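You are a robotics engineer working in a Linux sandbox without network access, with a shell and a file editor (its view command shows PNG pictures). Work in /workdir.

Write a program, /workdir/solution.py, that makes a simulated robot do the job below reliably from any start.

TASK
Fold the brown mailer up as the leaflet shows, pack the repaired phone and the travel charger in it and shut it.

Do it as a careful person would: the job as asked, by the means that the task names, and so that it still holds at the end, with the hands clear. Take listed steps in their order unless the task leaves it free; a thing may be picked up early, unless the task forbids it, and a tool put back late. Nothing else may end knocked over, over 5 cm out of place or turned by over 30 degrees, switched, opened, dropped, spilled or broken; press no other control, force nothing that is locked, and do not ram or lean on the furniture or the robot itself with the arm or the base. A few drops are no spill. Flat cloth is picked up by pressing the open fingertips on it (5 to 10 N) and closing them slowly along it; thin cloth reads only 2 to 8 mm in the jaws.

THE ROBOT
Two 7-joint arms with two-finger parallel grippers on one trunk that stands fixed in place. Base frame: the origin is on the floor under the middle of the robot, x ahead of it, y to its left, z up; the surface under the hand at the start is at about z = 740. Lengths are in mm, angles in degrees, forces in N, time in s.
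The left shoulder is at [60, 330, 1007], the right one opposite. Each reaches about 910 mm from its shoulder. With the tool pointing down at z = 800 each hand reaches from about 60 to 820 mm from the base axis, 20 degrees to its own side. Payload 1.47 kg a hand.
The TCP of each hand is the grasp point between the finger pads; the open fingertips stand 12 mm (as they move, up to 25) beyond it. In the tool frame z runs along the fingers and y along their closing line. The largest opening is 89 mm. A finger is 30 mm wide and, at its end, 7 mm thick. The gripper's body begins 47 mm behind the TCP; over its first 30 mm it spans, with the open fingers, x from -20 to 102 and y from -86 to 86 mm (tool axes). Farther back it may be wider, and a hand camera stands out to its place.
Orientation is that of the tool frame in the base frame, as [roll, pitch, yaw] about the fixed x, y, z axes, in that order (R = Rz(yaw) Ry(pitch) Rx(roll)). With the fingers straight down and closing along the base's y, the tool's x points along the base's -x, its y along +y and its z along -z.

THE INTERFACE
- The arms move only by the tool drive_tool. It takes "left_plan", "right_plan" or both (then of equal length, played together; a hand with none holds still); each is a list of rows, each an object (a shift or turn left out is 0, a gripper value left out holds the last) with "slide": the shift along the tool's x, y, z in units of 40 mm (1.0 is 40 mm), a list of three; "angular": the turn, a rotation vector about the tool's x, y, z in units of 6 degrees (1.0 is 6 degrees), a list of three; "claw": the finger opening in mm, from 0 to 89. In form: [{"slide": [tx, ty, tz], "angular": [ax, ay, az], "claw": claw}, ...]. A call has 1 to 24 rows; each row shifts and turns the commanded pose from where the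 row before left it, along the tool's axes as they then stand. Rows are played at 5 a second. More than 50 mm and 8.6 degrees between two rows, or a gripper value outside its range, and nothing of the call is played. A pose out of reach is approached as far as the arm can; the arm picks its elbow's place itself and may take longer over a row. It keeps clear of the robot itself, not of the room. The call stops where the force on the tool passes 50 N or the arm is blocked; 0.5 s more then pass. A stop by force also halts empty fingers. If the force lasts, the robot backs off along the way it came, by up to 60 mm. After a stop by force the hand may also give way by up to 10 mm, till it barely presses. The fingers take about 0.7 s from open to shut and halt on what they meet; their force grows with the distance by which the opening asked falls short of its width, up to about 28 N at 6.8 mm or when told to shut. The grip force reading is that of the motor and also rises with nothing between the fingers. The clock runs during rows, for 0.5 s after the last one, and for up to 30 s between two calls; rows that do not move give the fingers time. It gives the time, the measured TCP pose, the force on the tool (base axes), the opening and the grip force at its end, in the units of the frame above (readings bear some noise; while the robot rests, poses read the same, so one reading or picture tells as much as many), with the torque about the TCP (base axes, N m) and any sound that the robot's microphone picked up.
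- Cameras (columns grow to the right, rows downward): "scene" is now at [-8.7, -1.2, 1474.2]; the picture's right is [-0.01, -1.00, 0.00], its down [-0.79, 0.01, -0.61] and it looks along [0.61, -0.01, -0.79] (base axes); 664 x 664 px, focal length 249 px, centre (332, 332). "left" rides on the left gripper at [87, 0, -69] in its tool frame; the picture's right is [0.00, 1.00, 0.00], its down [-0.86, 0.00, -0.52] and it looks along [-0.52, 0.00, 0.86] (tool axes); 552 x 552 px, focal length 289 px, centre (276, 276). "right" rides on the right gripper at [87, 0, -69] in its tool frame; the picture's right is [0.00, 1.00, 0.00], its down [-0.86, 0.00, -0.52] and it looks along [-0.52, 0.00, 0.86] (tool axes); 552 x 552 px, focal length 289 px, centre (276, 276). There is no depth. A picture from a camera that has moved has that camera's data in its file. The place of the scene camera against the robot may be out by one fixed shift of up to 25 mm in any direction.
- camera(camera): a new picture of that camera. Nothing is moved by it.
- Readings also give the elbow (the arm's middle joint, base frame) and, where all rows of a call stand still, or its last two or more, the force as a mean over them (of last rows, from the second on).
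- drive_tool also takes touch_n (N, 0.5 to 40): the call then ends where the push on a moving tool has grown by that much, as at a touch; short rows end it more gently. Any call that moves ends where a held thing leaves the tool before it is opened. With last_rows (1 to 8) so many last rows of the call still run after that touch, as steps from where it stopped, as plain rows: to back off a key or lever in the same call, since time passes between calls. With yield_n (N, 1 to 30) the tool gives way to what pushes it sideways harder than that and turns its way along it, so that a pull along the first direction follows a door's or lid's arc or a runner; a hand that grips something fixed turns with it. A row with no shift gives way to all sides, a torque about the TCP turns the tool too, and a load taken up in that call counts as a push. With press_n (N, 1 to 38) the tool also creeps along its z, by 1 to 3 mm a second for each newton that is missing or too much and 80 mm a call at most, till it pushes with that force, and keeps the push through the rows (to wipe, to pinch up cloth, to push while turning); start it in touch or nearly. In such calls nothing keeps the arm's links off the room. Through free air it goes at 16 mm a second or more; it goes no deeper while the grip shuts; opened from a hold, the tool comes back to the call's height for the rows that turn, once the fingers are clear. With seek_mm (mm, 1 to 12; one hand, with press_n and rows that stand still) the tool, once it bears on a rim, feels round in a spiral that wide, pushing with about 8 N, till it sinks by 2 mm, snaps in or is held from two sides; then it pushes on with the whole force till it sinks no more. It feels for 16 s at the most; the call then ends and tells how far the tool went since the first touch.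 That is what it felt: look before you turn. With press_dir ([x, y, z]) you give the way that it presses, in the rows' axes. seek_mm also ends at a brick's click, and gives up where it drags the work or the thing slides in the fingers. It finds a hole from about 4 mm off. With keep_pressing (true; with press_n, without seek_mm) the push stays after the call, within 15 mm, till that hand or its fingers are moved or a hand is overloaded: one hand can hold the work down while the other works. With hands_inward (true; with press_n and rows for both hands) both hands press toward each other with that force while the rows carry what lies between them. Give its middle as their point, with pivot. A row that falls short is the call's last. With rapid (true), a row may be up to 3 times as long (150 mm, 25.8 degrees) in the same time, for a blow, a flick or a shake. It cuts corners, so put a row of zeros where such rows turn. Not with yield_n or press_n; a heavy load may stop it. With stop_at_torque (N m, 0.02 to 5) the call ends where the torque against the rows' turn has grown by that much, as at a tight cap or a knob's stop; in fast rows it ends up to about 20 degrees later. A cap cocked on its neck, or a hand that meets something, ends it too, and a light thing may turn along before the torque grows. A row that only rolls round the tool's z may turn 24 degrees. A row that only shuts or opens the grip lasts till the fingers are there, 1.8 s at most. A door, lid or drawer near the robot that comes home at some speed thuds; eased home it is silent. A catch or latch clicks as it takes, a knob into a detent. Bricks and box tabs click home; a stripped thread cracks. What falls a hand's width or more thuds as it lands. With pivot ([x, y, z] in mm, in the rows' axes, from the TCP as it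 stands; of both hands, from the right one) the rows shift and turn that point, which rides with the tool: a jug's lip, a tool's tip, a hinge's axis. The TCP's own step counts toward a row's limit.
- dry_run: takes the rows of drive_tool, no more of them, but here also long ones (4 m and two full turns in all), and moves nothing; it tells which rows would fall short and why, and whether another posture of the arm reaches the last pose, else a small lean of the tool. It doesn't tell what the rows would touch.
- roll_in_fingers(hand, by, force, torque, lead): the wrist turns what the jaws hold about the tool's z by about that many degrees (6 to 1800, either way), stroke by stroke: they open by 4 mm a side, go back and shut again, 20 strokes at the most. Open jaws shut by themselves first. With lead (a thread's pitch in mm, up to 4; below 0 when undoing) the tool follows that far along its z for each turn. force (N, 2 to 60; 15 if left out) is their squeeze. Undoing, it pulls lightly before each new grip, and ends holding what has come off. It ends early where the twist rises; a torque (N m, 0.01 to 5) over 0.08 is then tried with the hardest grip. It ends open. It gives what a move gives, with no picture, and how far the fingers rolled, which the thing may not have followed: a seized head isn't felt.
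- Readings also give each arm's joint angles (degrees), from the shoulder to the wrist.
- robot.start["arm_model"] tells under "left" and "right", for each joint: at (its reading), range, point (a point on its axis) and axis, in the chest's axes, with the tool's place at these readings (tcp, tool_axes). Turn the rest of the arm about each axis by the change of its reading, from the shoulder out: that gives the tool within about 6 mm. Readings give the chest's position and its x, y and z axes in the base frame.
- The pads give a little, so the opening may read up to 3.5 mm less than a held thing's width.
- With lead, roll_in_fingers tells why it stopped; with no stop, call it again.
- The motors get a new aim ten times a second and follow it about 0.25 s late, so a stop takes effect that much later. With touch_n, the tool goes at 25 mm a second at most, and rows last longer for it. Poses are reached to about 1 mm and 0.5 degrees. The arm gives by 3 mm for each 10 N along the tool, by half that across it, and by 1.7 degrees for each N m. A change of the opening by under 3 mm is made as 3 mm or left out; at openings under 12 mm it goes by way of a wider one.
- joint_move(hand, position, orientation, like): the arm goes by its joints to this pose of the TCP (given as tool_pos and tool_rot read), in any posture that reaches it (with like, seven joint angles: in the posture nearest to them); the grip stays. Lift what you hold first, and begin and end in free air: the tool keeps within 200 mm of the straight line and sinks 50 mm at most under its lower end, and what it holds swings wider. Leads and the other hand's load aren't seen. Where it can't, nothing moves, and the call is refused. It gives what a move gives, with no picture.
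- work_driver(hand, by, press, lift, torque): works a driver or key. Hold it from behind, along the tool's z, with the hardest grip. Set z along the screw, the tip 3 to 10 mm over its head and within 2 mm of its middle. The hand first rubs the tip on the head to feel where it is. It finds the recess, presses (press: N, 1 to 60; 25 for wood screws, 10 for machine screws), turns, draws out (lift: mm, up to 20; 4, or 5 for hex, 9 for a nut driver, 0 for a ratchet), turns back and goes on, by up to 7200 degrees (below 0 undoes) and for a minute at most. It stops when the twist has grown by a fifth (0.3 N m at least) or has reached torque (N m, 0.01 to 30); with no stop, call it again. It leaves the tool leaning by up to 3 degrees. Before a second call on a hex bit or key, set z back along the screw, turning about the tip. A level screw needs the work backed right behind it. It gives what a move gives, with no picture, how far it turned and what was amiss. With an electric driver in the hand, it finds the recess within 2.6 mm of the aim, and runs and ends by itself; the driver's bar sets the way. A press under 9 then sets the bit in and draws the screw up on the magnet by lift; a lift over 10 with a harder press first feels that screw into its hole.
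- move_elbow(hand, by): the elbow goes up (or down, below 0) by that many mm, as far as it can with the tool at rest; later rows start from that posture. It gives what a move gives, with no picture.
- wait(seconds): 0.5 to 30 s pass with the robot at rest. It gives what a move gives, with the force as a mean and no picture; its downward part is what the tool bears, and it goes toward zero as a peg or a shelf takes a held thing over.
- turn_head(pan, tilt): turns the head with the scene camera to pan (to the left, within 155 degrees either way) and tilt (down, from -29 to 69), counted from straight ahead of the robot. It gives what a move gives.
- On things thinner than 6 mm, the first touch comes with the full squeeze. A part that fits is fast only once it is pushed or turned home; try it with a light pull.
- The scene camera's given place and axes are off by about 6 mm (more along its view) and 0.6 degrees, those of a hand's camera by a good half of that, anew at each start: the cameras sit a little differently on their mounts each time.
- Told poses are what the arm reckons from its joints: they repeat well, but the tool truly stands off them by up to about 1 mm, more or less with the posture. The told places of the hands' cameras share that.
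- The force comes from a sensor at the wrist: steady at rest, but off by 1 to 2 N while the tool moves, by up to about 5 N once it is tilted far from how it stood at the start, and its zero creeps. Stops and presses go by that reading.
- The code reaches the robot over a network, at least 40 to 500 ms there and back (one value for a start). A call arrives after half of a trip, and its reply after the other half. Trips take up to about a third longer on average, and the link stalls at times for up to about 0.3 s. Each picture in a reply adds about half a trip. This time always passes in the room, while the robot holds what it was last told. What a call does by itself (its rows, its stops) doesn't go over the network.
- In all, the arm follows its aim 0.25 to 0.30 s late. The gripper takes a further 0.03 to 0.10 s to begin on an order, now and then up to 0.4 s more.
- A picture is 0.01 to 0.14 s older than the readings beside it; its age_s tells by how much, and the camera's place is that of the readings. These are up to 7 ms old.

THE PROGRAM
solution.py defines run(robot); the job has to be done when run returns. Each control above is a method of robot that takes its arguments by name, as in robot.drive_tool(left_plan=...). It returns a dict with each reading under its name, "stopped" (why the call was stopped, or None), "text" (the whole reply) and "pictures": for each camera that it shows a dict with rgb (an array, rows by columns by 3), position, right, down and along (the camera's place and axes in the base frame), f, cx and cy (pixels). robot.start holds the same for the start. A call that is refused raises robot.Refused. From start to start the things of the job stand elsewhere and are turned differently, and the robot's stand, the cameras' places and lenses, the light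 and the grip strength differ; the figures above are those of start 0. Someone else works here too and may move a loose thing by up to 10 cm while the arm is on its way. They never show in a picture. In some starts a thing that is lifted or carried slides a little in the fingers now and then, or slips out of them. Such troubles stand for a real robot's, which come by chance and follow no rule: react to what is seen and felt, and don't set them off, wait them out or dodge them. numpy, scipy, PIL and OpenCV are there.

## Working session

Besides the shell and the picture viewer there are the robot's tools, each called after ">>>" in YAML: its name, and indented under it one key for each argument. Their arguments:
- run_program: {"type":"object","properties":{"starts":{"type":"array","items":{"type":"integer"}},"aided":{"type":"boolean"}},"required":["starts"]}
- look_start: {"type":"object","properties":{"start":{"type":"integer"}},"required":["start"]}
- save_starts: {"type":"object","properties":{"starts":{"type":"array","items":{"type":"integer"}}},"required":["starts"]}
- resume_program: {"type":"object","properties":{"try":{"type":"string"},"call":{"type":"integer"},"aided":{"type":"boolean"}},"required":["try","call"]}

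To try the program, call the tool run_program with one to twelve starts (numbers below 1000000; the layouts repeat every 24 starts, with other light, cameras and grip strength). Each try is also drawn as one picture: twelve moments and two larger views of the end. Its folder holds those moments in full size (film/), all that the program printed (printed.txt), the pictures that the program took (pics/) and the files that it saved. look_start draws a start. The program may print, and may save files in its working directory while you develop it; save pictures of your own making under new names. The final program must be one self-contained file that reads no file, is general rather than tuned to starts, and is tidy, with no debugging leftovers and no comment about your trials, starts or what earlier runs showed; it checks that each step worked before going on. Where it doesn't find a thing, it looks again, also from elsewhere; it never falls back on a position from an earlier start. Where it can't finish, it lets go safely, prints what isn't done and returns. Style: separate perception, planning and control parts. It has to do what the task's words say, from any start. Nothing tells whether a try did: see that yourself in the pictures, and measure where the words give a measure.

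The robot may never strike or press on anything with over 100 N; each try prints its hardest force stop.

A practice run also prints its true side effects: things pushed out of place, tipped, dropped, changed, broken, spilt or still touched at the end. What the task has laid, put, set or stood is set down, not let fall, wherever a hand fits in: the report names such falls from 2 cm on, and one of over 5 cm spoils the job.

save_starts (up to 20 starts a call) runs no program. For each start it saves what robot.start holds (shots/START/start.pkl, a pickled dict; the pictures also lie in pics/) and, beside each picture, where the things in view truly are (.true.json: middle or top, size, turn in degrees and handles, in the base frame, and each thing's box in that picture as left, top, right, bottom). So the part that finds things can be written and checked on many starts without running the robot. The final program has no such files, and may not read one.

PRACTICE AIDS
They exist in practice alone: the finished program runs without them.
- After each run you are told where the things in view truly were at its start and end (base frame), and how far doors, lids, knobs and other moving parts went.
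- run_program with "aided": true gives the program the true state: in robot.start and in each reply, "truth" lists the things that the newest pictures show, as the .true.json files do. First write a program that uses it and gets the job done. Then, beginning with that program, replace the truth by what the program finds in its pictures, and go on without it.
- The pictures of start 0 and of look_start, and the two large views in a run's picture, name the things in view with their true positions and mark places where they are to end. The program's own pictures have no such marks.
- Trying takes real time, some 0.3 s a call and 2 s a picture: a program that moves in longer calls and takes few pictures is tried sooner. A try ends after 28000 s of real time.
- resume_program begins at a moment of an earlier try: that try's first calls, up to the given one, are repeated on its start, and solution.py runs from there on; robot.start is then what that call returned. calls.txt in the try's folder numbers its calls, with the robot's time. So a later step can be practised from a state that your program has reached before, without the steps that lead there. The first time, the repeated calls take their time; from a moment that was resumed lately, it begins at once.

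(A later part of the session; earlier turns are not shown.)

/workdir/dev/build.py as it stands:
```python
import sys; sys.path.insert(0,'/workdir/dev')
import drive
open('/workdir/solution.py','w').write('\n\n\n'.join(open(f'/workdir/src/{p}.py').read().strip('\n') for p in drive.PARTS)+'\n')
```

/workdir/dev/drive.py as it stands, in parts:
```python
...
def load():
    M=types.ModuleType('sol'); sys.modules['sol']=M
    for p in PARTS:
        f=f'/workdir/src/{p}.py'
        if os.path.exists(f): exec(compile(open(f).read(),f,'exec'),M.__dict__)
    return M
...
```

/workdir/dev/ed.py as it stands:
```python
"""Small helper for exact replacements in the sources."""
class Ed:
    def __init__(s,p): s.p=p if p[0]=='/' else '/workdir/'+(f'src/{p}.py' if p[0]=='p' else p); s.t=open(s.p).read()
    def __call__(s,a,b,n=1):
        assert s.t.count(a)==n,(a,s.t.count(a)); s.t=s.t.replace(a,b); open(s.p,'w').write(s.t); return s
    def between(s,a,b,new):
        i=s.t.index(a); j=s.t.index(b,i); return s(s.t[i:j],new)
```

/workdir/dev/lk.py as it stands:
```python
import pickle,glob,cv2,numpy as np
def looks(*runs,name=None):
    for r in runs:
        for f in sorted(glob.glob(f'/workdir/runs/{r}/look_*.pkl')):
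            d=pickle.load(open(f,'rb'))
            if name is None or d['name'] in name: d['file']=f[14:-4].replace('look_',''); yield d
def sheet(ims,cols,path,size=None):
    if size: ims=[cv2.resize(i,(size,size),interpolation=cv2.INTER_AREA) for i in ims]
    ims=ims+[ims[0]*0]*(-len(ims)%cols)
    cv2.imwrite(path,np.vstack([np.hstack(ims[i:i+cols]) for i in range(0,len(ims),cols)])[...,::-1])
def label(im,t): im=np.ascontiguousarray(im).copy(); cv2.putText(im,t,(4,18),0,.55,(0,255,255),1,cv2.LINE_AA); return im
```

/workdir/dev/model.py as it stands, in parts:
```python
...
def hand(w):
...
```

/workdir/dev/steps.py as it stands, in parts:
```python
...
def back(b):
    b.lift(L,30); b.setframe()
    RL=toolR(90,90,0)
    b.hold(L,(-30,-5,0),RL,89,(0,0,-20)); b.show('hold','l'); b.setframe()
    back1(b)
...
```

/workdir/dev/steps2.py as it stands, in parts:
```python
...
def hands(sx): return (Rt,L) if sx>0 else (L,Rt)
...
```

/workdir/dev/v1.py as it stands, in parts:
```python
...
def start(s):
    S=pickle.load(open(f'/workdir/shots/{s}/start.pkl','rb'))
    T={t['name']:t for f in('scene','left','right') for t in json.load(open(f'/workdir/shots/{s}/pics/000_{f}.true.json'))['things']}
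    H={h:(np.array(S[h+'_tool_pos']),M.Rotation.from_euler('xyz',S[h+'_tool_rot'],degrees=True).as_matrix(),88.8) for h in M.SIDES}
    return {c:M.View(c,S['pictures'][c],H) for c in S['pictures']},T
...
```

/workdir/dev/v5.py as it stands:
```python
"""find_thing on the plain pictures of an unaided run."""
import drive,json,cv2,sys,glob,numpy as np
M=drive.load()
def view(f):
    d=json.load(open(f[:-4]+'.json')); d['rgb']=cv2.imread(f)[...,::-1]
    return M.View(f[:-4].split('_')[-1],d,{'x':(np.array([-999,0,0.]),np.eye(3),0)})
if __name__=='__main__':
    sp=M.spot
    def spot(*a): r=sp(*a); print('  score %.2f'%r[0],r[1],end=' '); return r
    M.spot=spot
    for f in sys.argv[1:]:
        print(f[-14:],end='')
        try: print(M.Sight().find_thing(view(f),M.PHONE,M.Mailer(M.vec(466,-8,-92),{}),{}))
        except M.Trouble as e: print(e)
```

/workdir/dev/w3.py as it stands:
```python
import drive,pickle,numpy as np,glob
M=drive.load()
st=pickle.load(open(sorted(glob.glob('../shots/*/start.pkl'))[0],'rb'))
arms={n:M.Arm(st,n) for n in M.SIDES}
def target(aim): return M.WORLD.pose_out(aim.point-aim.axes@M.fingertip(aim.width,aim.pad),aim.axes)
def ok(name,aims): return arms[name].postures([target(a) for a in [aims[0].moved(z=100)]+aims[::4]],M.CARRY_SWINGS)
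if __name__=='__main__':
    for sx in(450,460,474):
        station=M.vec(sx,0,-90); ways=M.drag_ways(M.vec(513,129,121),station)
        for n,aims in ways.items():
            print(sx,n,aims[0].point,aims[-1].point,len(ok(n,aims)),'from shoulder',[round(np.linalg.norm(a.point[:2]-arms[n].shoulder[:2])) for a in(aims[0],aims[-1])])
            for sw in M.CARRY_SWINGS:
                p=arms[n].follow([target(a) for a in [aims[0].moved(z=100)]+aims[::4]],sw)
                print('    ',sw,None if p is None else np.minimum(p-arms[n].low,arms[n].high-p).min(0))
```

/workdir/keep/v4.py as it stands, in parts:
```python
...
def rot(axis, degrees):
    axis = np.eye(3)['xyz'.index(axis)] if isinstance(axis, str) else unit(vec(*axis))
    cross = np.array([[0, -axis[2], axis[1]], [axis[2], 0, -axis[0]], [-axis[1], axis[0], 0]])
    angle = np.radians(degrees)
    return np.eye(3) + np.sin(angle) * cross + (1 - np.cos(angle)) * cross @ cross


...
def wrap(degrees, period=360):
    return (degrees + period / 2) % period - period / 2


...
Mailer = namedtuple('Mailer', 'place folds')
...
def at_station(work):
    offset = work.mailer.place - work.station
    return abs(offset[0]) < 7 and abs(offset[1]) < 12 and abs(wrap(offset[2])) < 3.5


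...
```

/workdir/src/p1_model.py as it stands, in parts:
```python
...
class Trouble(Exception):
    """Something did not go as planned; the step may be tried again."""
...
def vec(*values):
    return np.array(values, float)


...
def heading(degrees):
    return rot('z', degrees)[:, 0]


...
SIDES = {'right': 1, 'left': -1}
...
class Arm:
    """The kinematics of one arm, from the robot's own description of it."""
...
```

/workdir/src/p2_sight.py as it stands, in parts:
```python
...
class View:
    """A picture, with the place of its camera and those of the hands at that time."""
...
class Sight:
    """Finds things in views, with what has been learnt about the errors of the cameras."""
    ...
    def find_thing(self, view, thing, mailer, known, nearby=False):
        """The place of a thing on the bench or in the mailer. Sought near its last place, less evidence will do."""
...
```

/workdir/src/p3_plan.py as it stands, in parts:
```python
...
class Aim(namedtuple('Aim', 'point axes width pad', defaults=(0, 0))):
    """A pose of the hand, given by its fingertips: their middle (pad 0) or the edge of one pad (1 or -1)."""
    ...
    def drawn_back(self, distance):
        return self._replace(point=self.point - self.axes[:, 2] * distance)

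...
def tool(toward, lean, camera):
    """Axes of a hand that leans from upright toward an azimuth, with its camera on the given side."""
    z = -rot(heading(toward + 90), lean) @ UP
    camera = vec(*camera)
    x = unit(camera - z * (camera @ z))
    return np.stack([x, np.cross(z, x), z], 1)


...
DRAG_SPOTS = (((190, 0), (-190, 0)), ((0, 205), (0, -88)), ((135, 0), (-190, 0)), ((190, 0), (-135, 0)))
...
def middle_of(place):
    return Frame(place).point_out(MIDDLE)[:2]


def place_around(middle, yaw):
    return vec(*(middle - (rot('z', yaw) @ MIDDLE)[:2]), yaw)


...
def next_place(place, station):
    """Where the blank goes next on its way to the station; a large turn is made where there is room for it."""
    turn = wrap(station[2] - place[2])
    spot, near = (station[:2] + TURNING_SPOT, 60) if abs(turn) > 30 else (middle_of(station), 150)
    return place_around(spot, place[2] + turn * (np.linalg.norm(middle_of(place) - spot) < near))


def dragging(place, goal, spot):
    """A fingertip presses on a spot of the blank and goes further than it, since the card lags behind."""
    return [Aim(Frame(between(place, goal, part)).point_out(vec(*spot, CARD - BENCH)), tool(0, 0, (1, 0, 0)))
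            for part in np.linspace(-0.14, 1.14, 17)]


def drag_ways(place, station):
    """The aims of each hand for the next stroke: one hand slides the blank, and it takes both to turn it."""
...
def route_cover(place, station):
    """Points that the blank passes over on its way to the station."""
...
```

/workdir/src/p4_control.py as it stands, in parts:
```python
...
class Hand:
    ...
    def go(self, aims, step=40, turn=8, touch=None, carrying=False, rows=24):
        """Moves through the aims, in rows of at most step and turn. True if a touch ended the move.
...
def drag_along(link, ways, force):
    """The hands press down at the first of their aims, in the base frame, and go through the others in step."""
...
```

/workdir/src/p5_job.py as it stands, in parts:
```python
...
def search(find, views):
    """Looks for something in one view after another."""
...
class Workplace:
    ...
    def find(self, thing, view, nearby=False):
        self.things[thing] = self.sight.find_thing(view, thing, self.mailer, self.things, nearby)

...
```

View /workdir/dev/in.png

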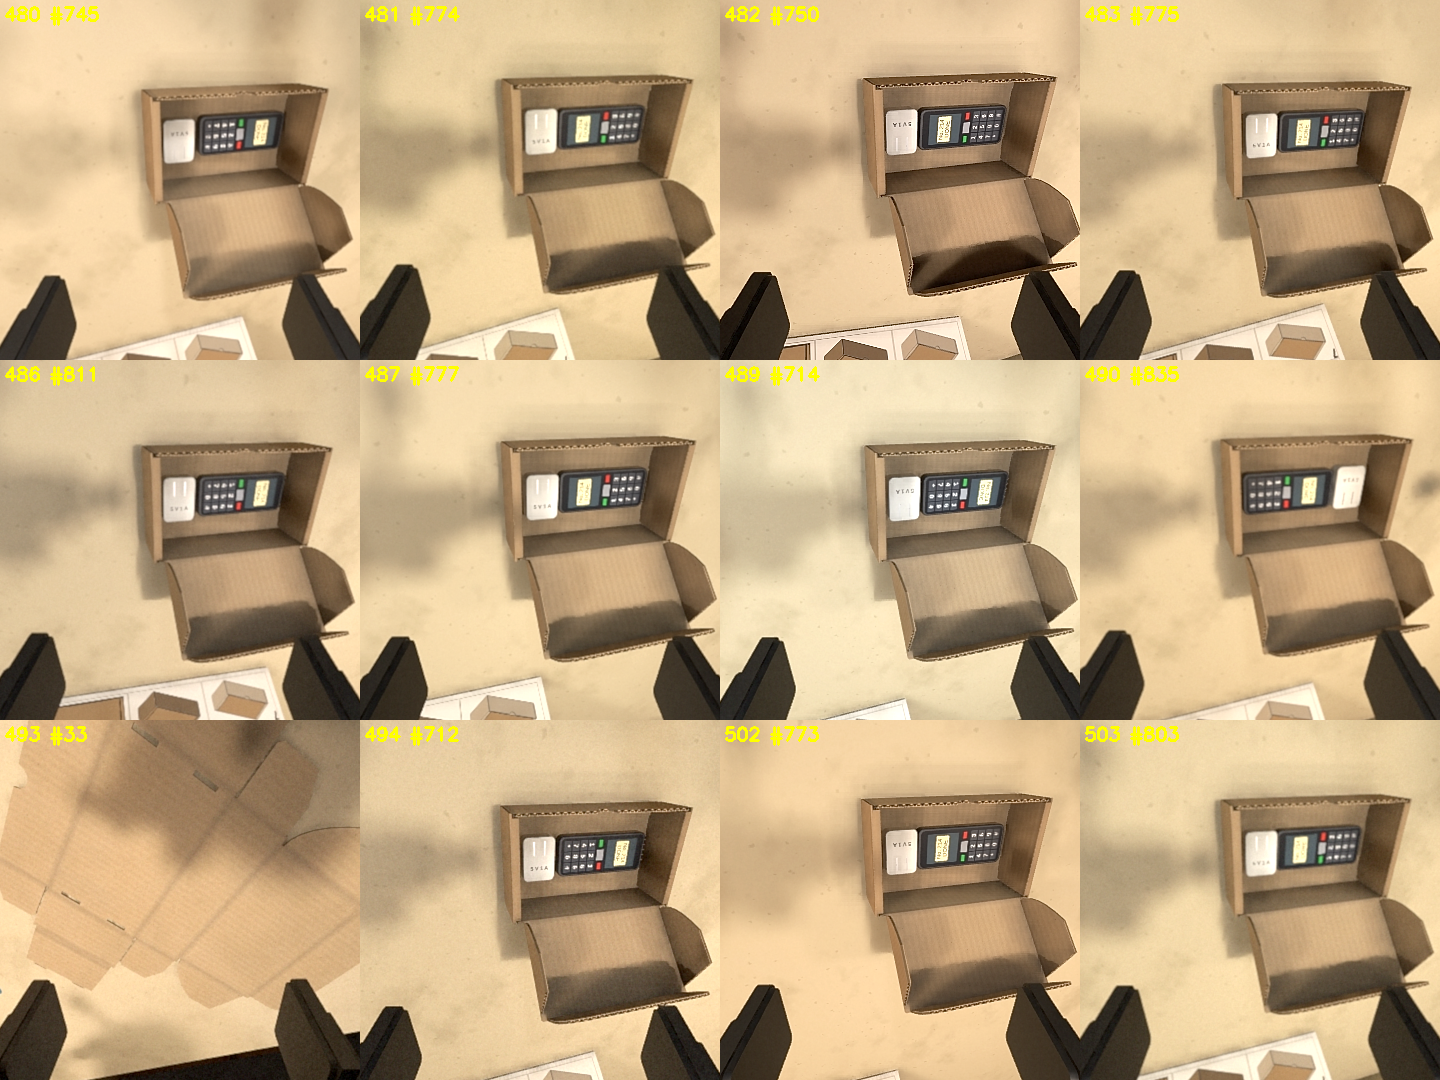

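View /workdir/dev/lid.png

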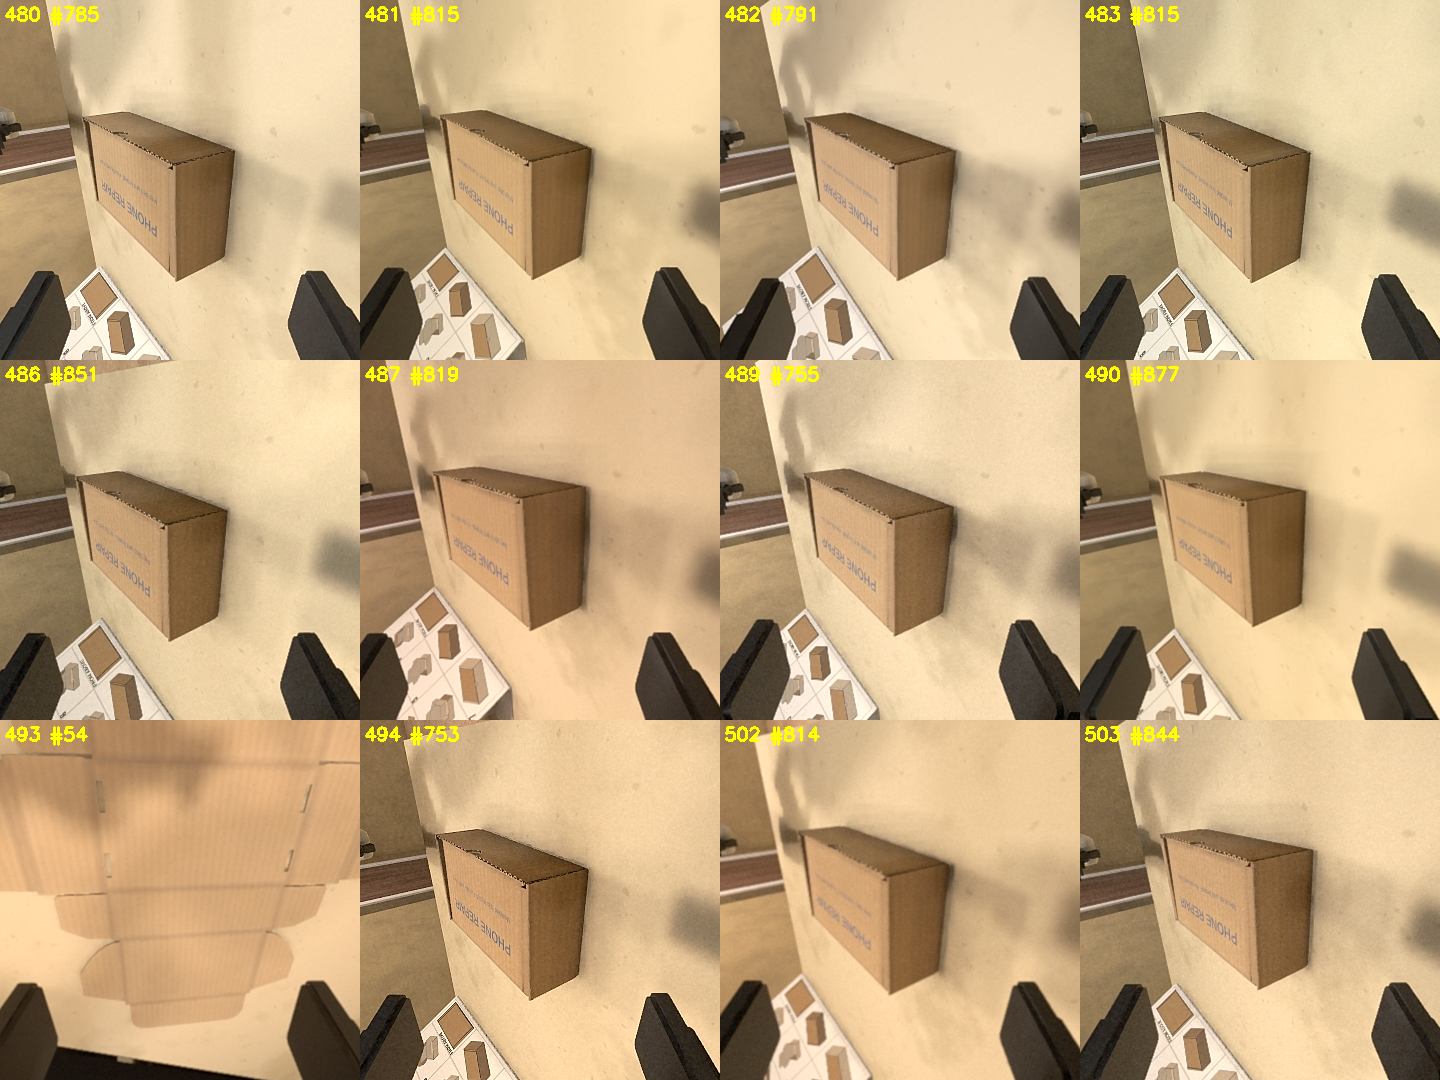

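```bash
cd /workdir/dev; cat w1.py; cat > w4.py <<'E'
"""Old drag planner: how often is the first stroke out of reach?"""
from w3 import *
rng=np.random.default_rng(0); bad=0;n=0
for k in range(150):
    station=M.vec(rng.choice([450,462,474]),0,-90)
    place=M.place_around(station[:2]+M.TURNING_SPOT+rng.uniform(-40,40,2),rng.uniform(-180,180))
    ways=M.drag_ways(place,station); n+=1
    miss=[h for h,a in ways.items() if not ok(h,a)]
    if miss: bad+=1; print(station[0],place,miss,[(ways[h][0].point[:2],ways[h][-1].point[:2]) for h in miss])
print(bad,n)
E
OMP_NUM_THREADS=1 timeout 500 python w4.py
```

```text
from lk import *
import drive,sys,time
M=drive.load()
class R: pass
def setup(s):
    f=sorted(glob.glob(f'/workdir/runs/07[3-9]_start{s}/look_004.pkl') or glob.glob(f'/workdir/runs/*_start{s}/look_004.pkl'))[-1]
    d=pickle.load(open(f,'rb')); v=d['views'][-1]
    r=R(); r.start=pickle.load(open(f'/workdir/shots/{s}/start.pkl','rb'))
    w=M.Workplace(r); w.sight.errors=d['errors']; w.overview=M.View(v['camera'],v['picture'],v['hands'])
    T=v['truth']; w.know(M.Mailer(drive.true_mailer(T)[0],{})); w.things={t:drive.true_thing(T,t.name) for t in(M.PHONE,M.CHARGER)}
    w.station=M.station_behind(w.sight.bench_edge(w.overview)); assert v['camera']=='scene',f
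    for h in w.hands.values(): h.home=M.Frame(w.station,flipped=h.name=='left')
    return w
if __name__=='__main__':
    w=setup(3); cover=M.route_cover(w.mailer.place,w.station); cl=w.sight.clutter(w.overview)
    print(M.distances_to(M.CHARGER,w.things[M.CHARGER],cover).min())
    im=np.full((760,1100,3),255,np.uint8); P=lambda p:(int(550-p[1]),int(930-p[0]))
    for p in cover: cv2.circle(im,P(p),1,(200,120,0),-1)
    for p in cl: cv2.circle(im,P(p),2,(0,0,0),-1)
    for t,pl in w.things.items():
        for p in M.outline_of(t,pl): cv2.circle(im,P(p),2,(0,0,255),-1)
    for h in w.hands.values():
        for r in(330,620): cv2.circle(im,P(h.arm.shoulder),r,(0,160,0),1)
    cv2.imwrite('a.png',im)
474.0 [543.7 162.9 113.7] ['right'] [(array([606.4, -15.9]), array([689.6,  64.8]))]
462.0 [567.9 109.   92.8] ['right'] [(array([557. , -86.7]), array([672.7,  68.7]))]
474.0 [542.7 122.4 102.9] ['right'] [(array([566.6, -70.4]), array([686.8,  56.1]))]
474.0 [571.1  99.7 122.9] ['right'] [(array([670.9, -72.7]), array([681.5,  59.6]))]
474.0 [547.8 130.8 111.5] ['right'] [(array([603.8, -54.5]), array([687.4,  61.7]))]
462.0 [530.5 155.3  99.2] ['right'] [(array([539.3, -34.4]), array([677.6,  61.7]))]
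462.0 [535.3 101.9 110.9] ['right'] [(array([589.5, -88. ]), array([675. ,  63.8]))]
462.0 [552.5 126.  112.9] ['right'] [(array([615.5, -58.8]), array([674.1,  67.1]))]
462.0 [554.6 130.  112.8] ['right'] [(array([617.4, -54.3]), array([673.7,  66.2]))]
462.0 [514.8 108.7 115.8] ['right'] [(array([584.5, -73.8]), array([675.9,  57. ]))]
462.0 [558.7 109.9 126.7] ['right'] [(array([669.7, -54.7]), array([672.6,  71.3]))]
474.0 [558.4 139.1  92.7] ['right'] [(array([544.3, -52.4]), array([687.7,  64.4]))]
462.0 [570.  144.9 100.2] ['right'] [(array([587.4, -46.2]), array([672.7,  66.3]))]
474.0 [508.9 152.  123.9] ['right'] [(array([602.9, -11.5]), array([691.1,  55.7]))]
474.0 [518.9  81.9  98.4] ['right'] [(array([ 521.4, -118.1]), array([692.2,  69. ]))]
462.0 [566.3 111.8  98.5] ['right'] [(array([577.4, -84. ]), array([672. ,  65.2]))]
16 150
```

```bash
cd /workdir/dev; cp -r ../src ../keep/src_v4; python - <<'E'
from ed import Ed
e=Ed('p3_plan')
e.between("def drag_ways(place, station):","def route_cover(",'''def drag_ways(place, station):
    """Strokes toward the station as aims for each hand, the best first. One hand slides the blank, two turn it."""
    goal = next_place(place, station)
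    turns = range(66, 0, -6) if goal[2] != place[2] else ()
    for turn, pair in product(turns, DRAG_SPOTS):
        end = place_around(middle_of(goal), place[2] + np.clip(goal[2] - place[2], -turn, turn))
        for right, left in permutations([dragging(place, end, spot) for spot in pair]):
            if all(b.point[1] - a.point[1] > 160 and min(a.point[0], b.point[0]) > station[0] - 135
                   for a, b in zip(right, left)):
                yield {'right': right, 'left': left}
    for name in sorted(SIDES, key=lambda side: SIDES[side] * place[1]):
        yield {name: dragging(place, place + vec(60, 0, 0) if turns else goal, (0, 0))}


def in_reach(arm, aims):
    """Whether all aims lie where the arm can press down with an upright hand, neither cramped nor stretched."""
    return all(270 < np.linalg.norm(aim.point[:2] - arm.shoulder[:2]) < 705 for aim in aims)


''')
e=Ed('p5_job')
e('''    ways = drag_ways(work.mailer.place, work.station)
    drag_along(work.link, {work.hands[name]: aims for name, aims in ways.items()}, 14)
''','''    for ways in drag_ways(work.mailer.place, work.station):
        if all(in_reach(work.hands[name].arm, aims) for name, aims in ways.items()):
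            return drag_along(work.link, {work.hands[name]: aims for name, aims in ways.items()}, 14)
    raise Trouble('no hand reaches the mailer')
''')
E
cat > w5.py <<'E'
"""Where can an upright hand press down, by the arm model?"""
from w3 import *
for s in (0,5,13):
    st=pickle.load(open(f'../shots/{s}/start.pkl','rb')); a=M.Arm(st,'right'); print(s,a.shoulder,st['chest position'])
for az in(-30,0,20,40,60,80):
    out=[]
    for r in(200,220,240,255,270,285,690,705,715,725,735):
        p=arms['right'].shoulder[:2]+r*M.heading(az)[:2]; aim=M.Aim(M.vec(*p,M.CARD),M.tool(0,0,(1,0,0)))
        out.append(f"{r}:{len(ok('right',[aim]))}")
    print(az,*out)
print({tuple(np.round(pickle.load(open(f,'rb'))['chest position'],-1)) for f in glob.glob('../shots/*/start.pkl')})
E
python w5.py
```

```text
0 [  60.1 -330.  1007. ] [0.1, 0.0, 1007.0]
5 [  59.9 -330.  1007.1] [-0.1, -0.0, 1007.1]
13 [  60.1 -329.9 1007. ] [0.1, 0.1, 1007.0]
-30 200:1 220:2 240:2 255:3 270:3 285:3 690:3 705:3 715:3 725:0 735:0
0 200:2 220:3 240:3 255:3 270:3 285:3 690:3 705:3 715:3 725:0 735:0
20 200:2 220:3 240:3 255:3 270:3 285:3 690:3 705:3 715:3 725:0 735:0
40 200:2 220:3 240:3 255:3 270:3 285:3 690:3 705:3 715:3 725:0 735:0
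60 200:2 220:3 240:3 255:3 270:3 285:3 690:3 705:3 715:3 725:0 735:0
80 200:2 220:3 240:3 255:3 270:3 285:3 690:3 705:3 715:3 725:0 735:0
{(np.float64(0.0), np.float64(-0.0), np.float64(1010.0))}
```

```bash
cd /workdir/dev; python - <<'E'
from ed import Ed
e=Ed('p3_plan')
e('''    """Whether all aims lie where the arm can press down with an upright hand, neither cramped nor stretched."""
    return all(270 < np.linalg.norm(aim.point[:2] - arm.shoulder[:2]) < 705 for aim in aims)
''','''    """Whether the arm gets to all of these aims on the bench with its hand upright."""
    return all(np.linalg.norm(aim.point[:2] - arm.shoulder[:2]) < 705 for aim in aims)
''')
E
cat > w6.py <<'E'
"""Dragging to the station, with a card that follows its strokes roughly."""
from w3 import *
import sys,collections,types
old=types.ModuleType('o'); exec(open('../keep/v4.py').read(),old.__dict__)
rng=np.random.default_rng(int(sys.argv[1])); counts=collections.Counter(); kinds=collections.Counter(); least=99
for k in range(int(sys.argv[2])):
    station=M.vec(rng.uniform(450,474) if k%2 else 474,0,-90); first=place=M.vec(rng.uniform(420,680),rng.uniform(-120,300),rng.uniform(-180,180)); w=types.SimpleNamespace(station=station)
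    for n in range(25):
        w.mailer=M.Mailer(place,{})
        if M.at_station(w): break
        ways=next((ws for ws in M.drag_ways(place,station) if all(M.in_reach(arms[h],a) for h,a in ws.items())),None)
        if ways is None: print('NONE',station,first,place); n=99; break
        o=old.drag_ways(place,station); same=o.keys()==ways.keys() and all(np.allclose(o[h][-1].point,ways[h][-1].point) for h in o); kinds['same' if same else 'other']+=1
        if not same or k%10==0:
            if not all(ok(h,a) for h,a in ways.items()): print('NO POSTURE',station,place)
        A=[(a[2].point[:2]*.75+a[1].point[:2]*.25,a[14].point[:2]*.75+a[15].point[:2]*.25) for a in ways.values()]; f=rng.uniform(.85,1.1)
        if len(A)==1:
            if M.next_place(place,station)[2]!=place[2]: kinds['fallback']+=1
            place=place+np.r_[(A[0][1]-A[0][0])*f+rng.normal(0,3,2),rng.normal(0,2)]
        else:
            d0,d1=A[1][0]-A[0][0],A[1][1]-A[0][1]; t=M.wrap(np.degrees(np.arctan2(d1[1],d1[0])-np.arctan2(d0[1],d0[0])))*f
            if abs(t)<abs(M.wrap(station[2]-place[2]))*.5 and abs(t)<20: kinds['short turn']+=1
            m0,m1=(A[0][0]+A[1][0])/2,(A[0][1]+A[1][1])/2
            place=np.r_[m0+(m1-m0)*f+(M.rot('z',t)@np.r_[place[:2]-m0,0])[:2]+rng.normal(0,2,2),place[2]+t+rng.normal(0,.7)]
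    if n>=12: print('LONG',n,station,first,place)
    counts[n]+=1
print(sorted(counts.items()),kinds)
E
export OMP_NUM_THREADS=1; (timeout 550 python w6.py 1 300 > a0.txt 2>&1 &); timeout 550 python w6.py 2 300 > a1.txt 2>&1; sleep 20; cat a0.txt a1.txt | cut -c1-220 | tail -40
```

```text
NONE [474.   0. -90.] [ 675.7    8.3 -137.4] [ 675.7    8.3 -137.4]
LONG 99 [474.   0. -90.] [ 675.7    8.3 -137.4] [ 675.7    8.3 -137.4]
NONE [472.5   0.  -90. ] [ 676.3   40.6 -163.9] [ 676.3   40.6 -163.9]
LONG 99 [472.5   0.  -90. ] [ 676.3   40.6 -163.9] [ 676.3   40.6 -163.9]
[(1, 13), (2, 32), (3, 44), (4, 93), (5, 61), (6, 49), (7, 6), (99, 2)] Counter({'same': 1190, 'other': 32, 'short turn': 27})
NONE [456.8   0.  -90. ] [673.   25.   61.7] [673.   25.   61.7]
LONG 99 [456.8   0.  -90. ] [673.   25.   61.7] [673.   25.   61.7]
NONE [454.9   0.  -90. ] [676.5   6.3 120.8] [676.5   6.3 120.8]
LONG 99 [454.9   0.  -90. ] [676.5   6.3 120.8] [676.5   6.3 120.8]
[(1, 23), (2, 26), (3, 48), (4, 89), (5, 60), (6, 48), (7, 4), (99, 2)] Counter({'same': 1156, 'other': 35, 'short turn': 30})
```

```bash
cd /workdir/dev; python - <<'E'
from ed import Ed
e=Ed('p3_plan')
e('''    for name in sorted(SIDES, key=lambda side: SIDES[side] * place[1]):
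        yield {name: dragging(place, place + vec(60, 0, 0) if turns else goal, (0, 0))}
''','''    for spot, name in product(SLIDE_SPOTS, sorted(SIDES, key=lambda side: SIDES[side] * place[1])):
        yield {name: dragging(place, place + vec(60, 0, 0) if turns else goal, spot)}
''')
e('''DRAG_SPOTS = (''','''SLIDE_SPOTS = ((0, 0), (0, 90), (70, 0), (-70, 0), (0, -88))
TURN_SPOTS = (''')
e('product(turns, DRAG_SPOTS)','product(turns, TURN_SPOTS)')
E
grep -n DRAG_SPOTS ../src/*.py *.py
export OMP_NUM_THREADS=1; (timeout 550 python w6.py 1 400 > a0.txt 2>&1 &); timeout 550 python w6.py 2 400 > a1.txt 2>&1; sleep 20; cat a0.txt a1.txt | cut -c1-220 | tail -40
```

```text
[(1, 26), (2, 44), (3, 61), (4, 131), (5, 78), (6, 52), (7, 8)] Counter({'same': 1537, 'other': 42, 'short turn': 32})
[(1, 34), (2, 35), (3, 62), (4, 111), (5, 77), (6, 73), (7, 8)] Counter({'same': 1557, 'other': 56, 'short turn': 40})
```

```bash
cd /workdir; for s in 486 489 490 494 503; do echo == $s; cat runs/082_start$s/printed.txt; ls runs/082_start$s/pics/*.png | sed 's/.*\///;s/.png//' | tr '\n' ' '; echo; done
```

```text
== 486
Trouble while trying to pack the phone and the charger: the load slipped from the fingers.
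Trouble while trying to pack the phone and the charger: the fingers missed the phone.
The mailer is packed and shut.
000_left 000_right 000_scene 020_scene 025_right 033_right 036_right 048_left 055_left 058_left 063_scene 071_right 073_right 088_scene 095_right 098_right 111_scene 124_scene 147_scene 168_scene 189_scene 206_scene 224_right 265_right 298_right 314_right 331_right 355_right 376_right 394_right 418_right 442_left 466_left 486_left 508_right 533_right 552_left 579_left 597_left 616_left 638_right 657_right 661_right 682_right 690_scene 696_right 698_right 710_right 715_scene 721_right 723_right 734_right 739_scene 743_right 745_right 756_right 761_scene 767_right 769_right 774_right 786_right 791_scene 794_right 796_right 800_right 811_right 827_left 851_left 
== 489
Trouble while trying to pack the phone and the charger: the fingers missed the charger.
The mailer is packed and shut.
000_left 000_right 000_scene 017_scene 023_right 029_right 032_right 044_left 050_left 053_left 059_scene 089_scene 109_right 152_right 183_right 200_right 218_right 243_right 264_right 286_right 310_right 335_left 359_left 379_left 401_right 431_right 451_left 475_left 493_left 513_left 535_right 554_right 558_right 579_right 588_scene 593_right 595_right 605_right 610_scene 616_right 618_right 632_right 637_scene 642_right 644_right 657_right 662_scene 668_right 670_right 675_right 688_right 693_scene 697_right 699_right 703_right 714_right 731_left 755_left 
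== 490
Trouble while trying to bring the mailer to the hands: the charger has been moved.
Trouble while trying to bring the mailer to the hands: the load slipped from the fingers.
The mailer is packed and shut.
000_left 000_right 000_scene 018_scene 025_right 032_right 034_right 048_left 055_left 058_left 063_scene 068_right 070_right 084_scene 092_right 094_right 100_scene 116_scene 141_scene 165_scene 187_scene 208_scene 225_scene 232_left 234_left 245_scene 252_left 254_left 267_scene 285_right 323_right 354_right 370_right 388_right 415_right 435_right 456_right 479_right 505_left 528_left 548_left 568_right 613_right 632_left 675_left 694_left 712_left 735_right 754_right 758_right 779_right 788_scene 792_right 794_right 798_right 808_right 813_scene 819_left 821_left 825_left 835_right 850_left 877_left 
== 494
Trouble while trying to bring the mailer to the hands: the fingers came down on the phone.
The mailer is packed and shut.
000_left 000_right 000_scene 011_scene 018_right 024_right 027_right 040_left 047_left 050_left 055_scene 060_right 062_right 069_scene 075_right 077_right 090_scene 105_scene 130_scene 153_scene 171_scene 189_right 231_right 263_right 280_right 298_right 323_right 343_right 364_right 388_right 412_left 436_left 456_left 477_right 504_right 523_left 547_left 566_left 585_left 608_right 626_right 631_right 651_right 660_scene 666_right 668_right 673_right 685_right 690_scene 695_right 697_right 702_right 712_right 729_left 753_left 
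== 503
Trouble while trying to bring the mailer to the hands: the load slipped from the fingers.
The mailer is packed and shut.
000_left 000_right 000_scene 019_scene 026_right 032_right 035_right 047_left 054_left 057_left 062_scene 067_right 069_right 081_scene 087_right 089_right 104_scene 112_right 115_right 129_scene 143_scene 167_scene 189_scene 211_scene 232_scene 249_scene 266_scene 284_right 326_right 357_right 373_right 391_right 414_right 435_right 456_right 480_right 505_left 529_left 549_left 569_right 596_right 615_left 640_left 658_left 677_left 699_right 718_right 722_right 743_right 751_scene 757_right 759_right 764_right 777_right 782_scene 786_right 788_right 793_right 803_right 819_left 844_left 
```

```bash
cd /workdir/dev; cat > sh.py <<'E'
import sys,cv2,numpy as np
ims=[]
for a in sys.argv[2:]:
    r,n=a.split(':'); im=cv2.imread(f'/workdir/runs/{r}/pics/{n}.png')
    if 'scene' in n: im=im[170:430,250:510]
    im=cv2.resize(im,(300,300),interpolation=cv2.INTER_AREA); cv2.putText(im,r[-3:]+' '+n,(4,16),0,.5,(0,255,255),1,cv2.LINE_AA); ims.append(im)
c=int(sys.argv[1]); ims+=[ims[0]*0]*(-len(ims)%c); cv2.imwrite('a.png',np.vstack([np.hstack(ims[i:i+c]) for i in range(0,len(ims),c)]))
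E
A=082_start486; B=082_start489; C=082_start494
python sh.py 5 $A:715_scene $A:721_right $A:723_right $A:734_right $A:739_scene  $A:743_right $A:745_right $A:756_right $A:761_scene $A:769_right  $B:637_scene $B:642_right $B:644_right $B:657_right $B:662_scene $C:055_scene $C:060_right $C:062_right $C:069_scene $C:077_right
```

```text
(no output)
```

View /workdir/dev/a.png

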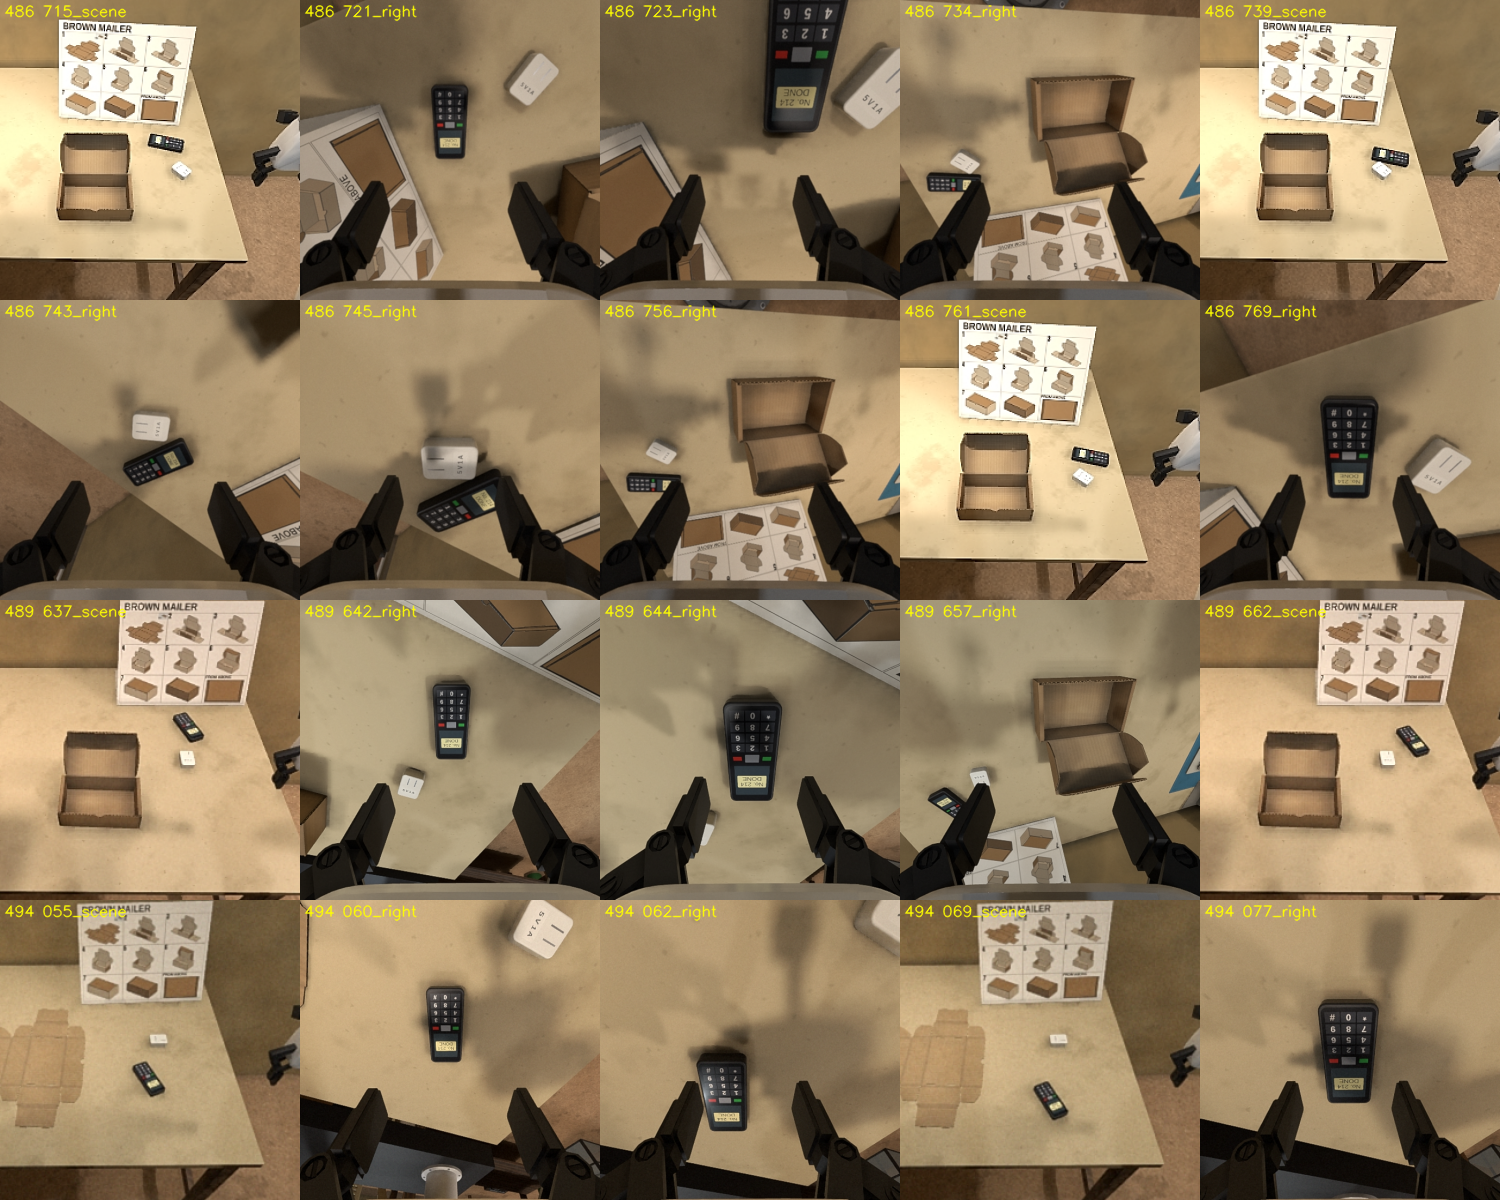

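```bash
cd /workdir/dev; python build.py; cat > v11.py <<'E'
from v5 import *
np.set_printoptions(precision=2,suppress=True)
def hview(f,width):
    d=json.load(open(f[:-4]+'.json')); d['rgb']=cv2.imread(f)[...,::-1]; cam=f[:-4].split('_')[-1]
    C=np.array([d[k] for k in('right','down','along')]).T; T=np.array([[0,1,0],[-.857,0,-.515],[-.515,0,.857]]).T
    R=C@T.T; tcp=np.array(d['position'])-R@[87,0,-69]
    return M.View(cam,d,{cam:(tcp,R,width)})
if __name__=='__main__':
    sp,cl=M.spot,M.clarity
    def spot(*a): r=sp(*a); print('  score %.2f'%r[0],r[1],end=' '); return r
    def clarity(*a,**k): r=cl(*a,**k); print('cl %.2f'%r,end=' '); return r
    M.spot,M.clarity=spot,clarity
    m=M.Mailer(M.vec(600,158,-2),{})
    for n,w in(('060',89),('062',69)):
        v=hview(f'../runs/082_start494/pics/{n}_right.png',w)
        try: print(n,M.Sight().find_thing(v,M.PHONE,m,{M.PHONE:M.vec(523,-145,114)},True))
        except M.Trouble as e: print(n,e)
E
python v11.py
```

```text
  score 0.93 [ 516. -146.  114.]   score 1.00 [ 517. -145.  114.] cl 0.86 060 [ 517.41 -145.35  114.06]
  score 0.58 [ 447. -149.  114.]   score 0.09 [ 520. -151.  114.] cl 0.14 062 the phone is not to be seen
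```

```bash
cd /workdir/dev; python - <<'E'
from ed import Ed
e=Ed('p5_job')
e('''def close_in(work, thing, hand, grasp):''','''def close_views(work, hand):
    """The hand's view from where it is, and then one from further back."""
    yield work.view(hand.name)
    here = hand.place(commanded=True)
    hand.go([here.drawn_back(70)])
    view = work.view(hand.name)
    hand.go([here])
    yield view


def close_in(work, thing, hand, grasp):''')
e('''            work.find(thing, work.view(hand.name), nearby=True)
        place = work.things[thing]''','''            search(partial(work.find, thing, nearby=True), close_views(work, hand))
        place = work.things[thing]''')
E
python build.py; cat smoke.py
```

```text
"""Runs every step once on a mock robot, to catch slips of the pen."""
import drive,pickle,sys,os,builtins,dis,types,numpy as np
from scipy.spatial.transform import Rotation as Ro
os.chdir('/tmp'); M=drive.load()
def names(c):
    for i in dis.get_instructions(c):
        if i.opname=='LOAD_GLOBAL': yield i.argval
    for k in c.co_consts:
        if isinstance(k,types.CodeType): yield from names(k)
used=set(names(compile(drive.source(),'x','exec')))
print('undefined:',[n for n in used if n not in M.__dict__ and not hasattr(builtins,n)])
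if len(sys.argv)>1: sys.exit()
class Robot:
    class Refused(Exception): pass
    def __init__(s): s.start=pickle.load(open('/workdir/shots/0/start.pkl','rb')); s.r=dict(s.start); s.n=0; s.held=2.7
    def reply(s,stopped=None): s.n+=1; s.r={**s.r,'stopped':stopped,'text':''}; return s.r
    def drive_tool(s,touch_n=None,**k):
        s.r=dict(s.r)
        for h in('left','right'):
            p,R=np.array(s.r[h+'_tool_pos']),Ro.from_euler('xyz',s.r[h+'_tool_rot'],degrees=True); rows=k.get(h+'_plan',[]); assert len(rows)<=24
            for row in rows:
                d=np.array(row.get('slide',[0,0,0]))*40; assert np.linalg.norm(d)<=50
                p=p+R.apply(d); R=R*Ro.from_rotvec(np.array(row.get('angular',[0,0,0]))*6,degrees=True)
                if 'claw' in row: assert 0<=row['claw']<=89; s.r[h+'_grip_width']=row['claw'] or s.held
            s.r[h+'_tool_pos'],s.r[h+'_tool_rot']=p,R.as_euler('xyz',degrees=True)
        return s.reply('as was asked' if touch_n and touch_n<=2 else None)
    def joint_move(s,hand,position,orientation,like): s.r={**s.r,hand+'_tool_pos':position,hand+'_tool_rot':orientation}; return s.reply()
    def camera(s,camera): return s.reply()
    def wait(s,seconds): return s.reply()
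    def turn_head(s,pan,tilt): return s.reply()
class Sight:
    def __getattr__(s,n):
        if n=='find_thing': return lambda v,t,m,known,nearby=False: known.get(t,M.vec(*{'phone':(600,-220,30),'charger':(760,-200,10)}[t.name]))
        if n=='clutter': return lambda v:np.array([[400.,-420]])
        if n=='follow_mailer': return lambda v,m,ex:m._replace(folds={**m.folds,**ex})
        if n=='bench_edge': return lambda v:300
        if n=='held_thing': return lambda v,t,m,near,*a:near
        return lambda *a,**k: w.mailer
M.Hand.check_hold=lambda s:None; M.Sight=Sight; M.View=lambda *a:a; M.Link.picture=lambda s,c:None
r=Robot(); w=M.Workplace(r); w.know(M.Mailer(M.vec(500,130,20),{}))
for st in M.steps(w):
    n=r.n; r.held=49 if 'phone' in st.words else 52 if 'charger' in st.words else 45 if 'bring' in st.words else 2.7
    for f in filter(None,(st.do,st.check,st.done)):
        try: f()
        except M.Trouble as e: print('  trouble in',st.words,':',e)
    F=dict(w.mailer.folds)
    for key,d in {'loosen the back':{'back':28},'raise the back':{'back':82},'loosen the front':{'front':50},'raise the front':{'front':84},'tuck':{'lid':-40,'tuck':84}}.items():
        if key in st.words: F.update(d)
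    if 'roll' in st.words: w.latched.add(st.words.split()[2])
    w.know(M.Mailer(M.vec(455,3,-89),F) if 'find' not in st.words and 'measure' not in st.words else w.mailer); print(r.n-n,end=' ')
print('=',r.n)
```

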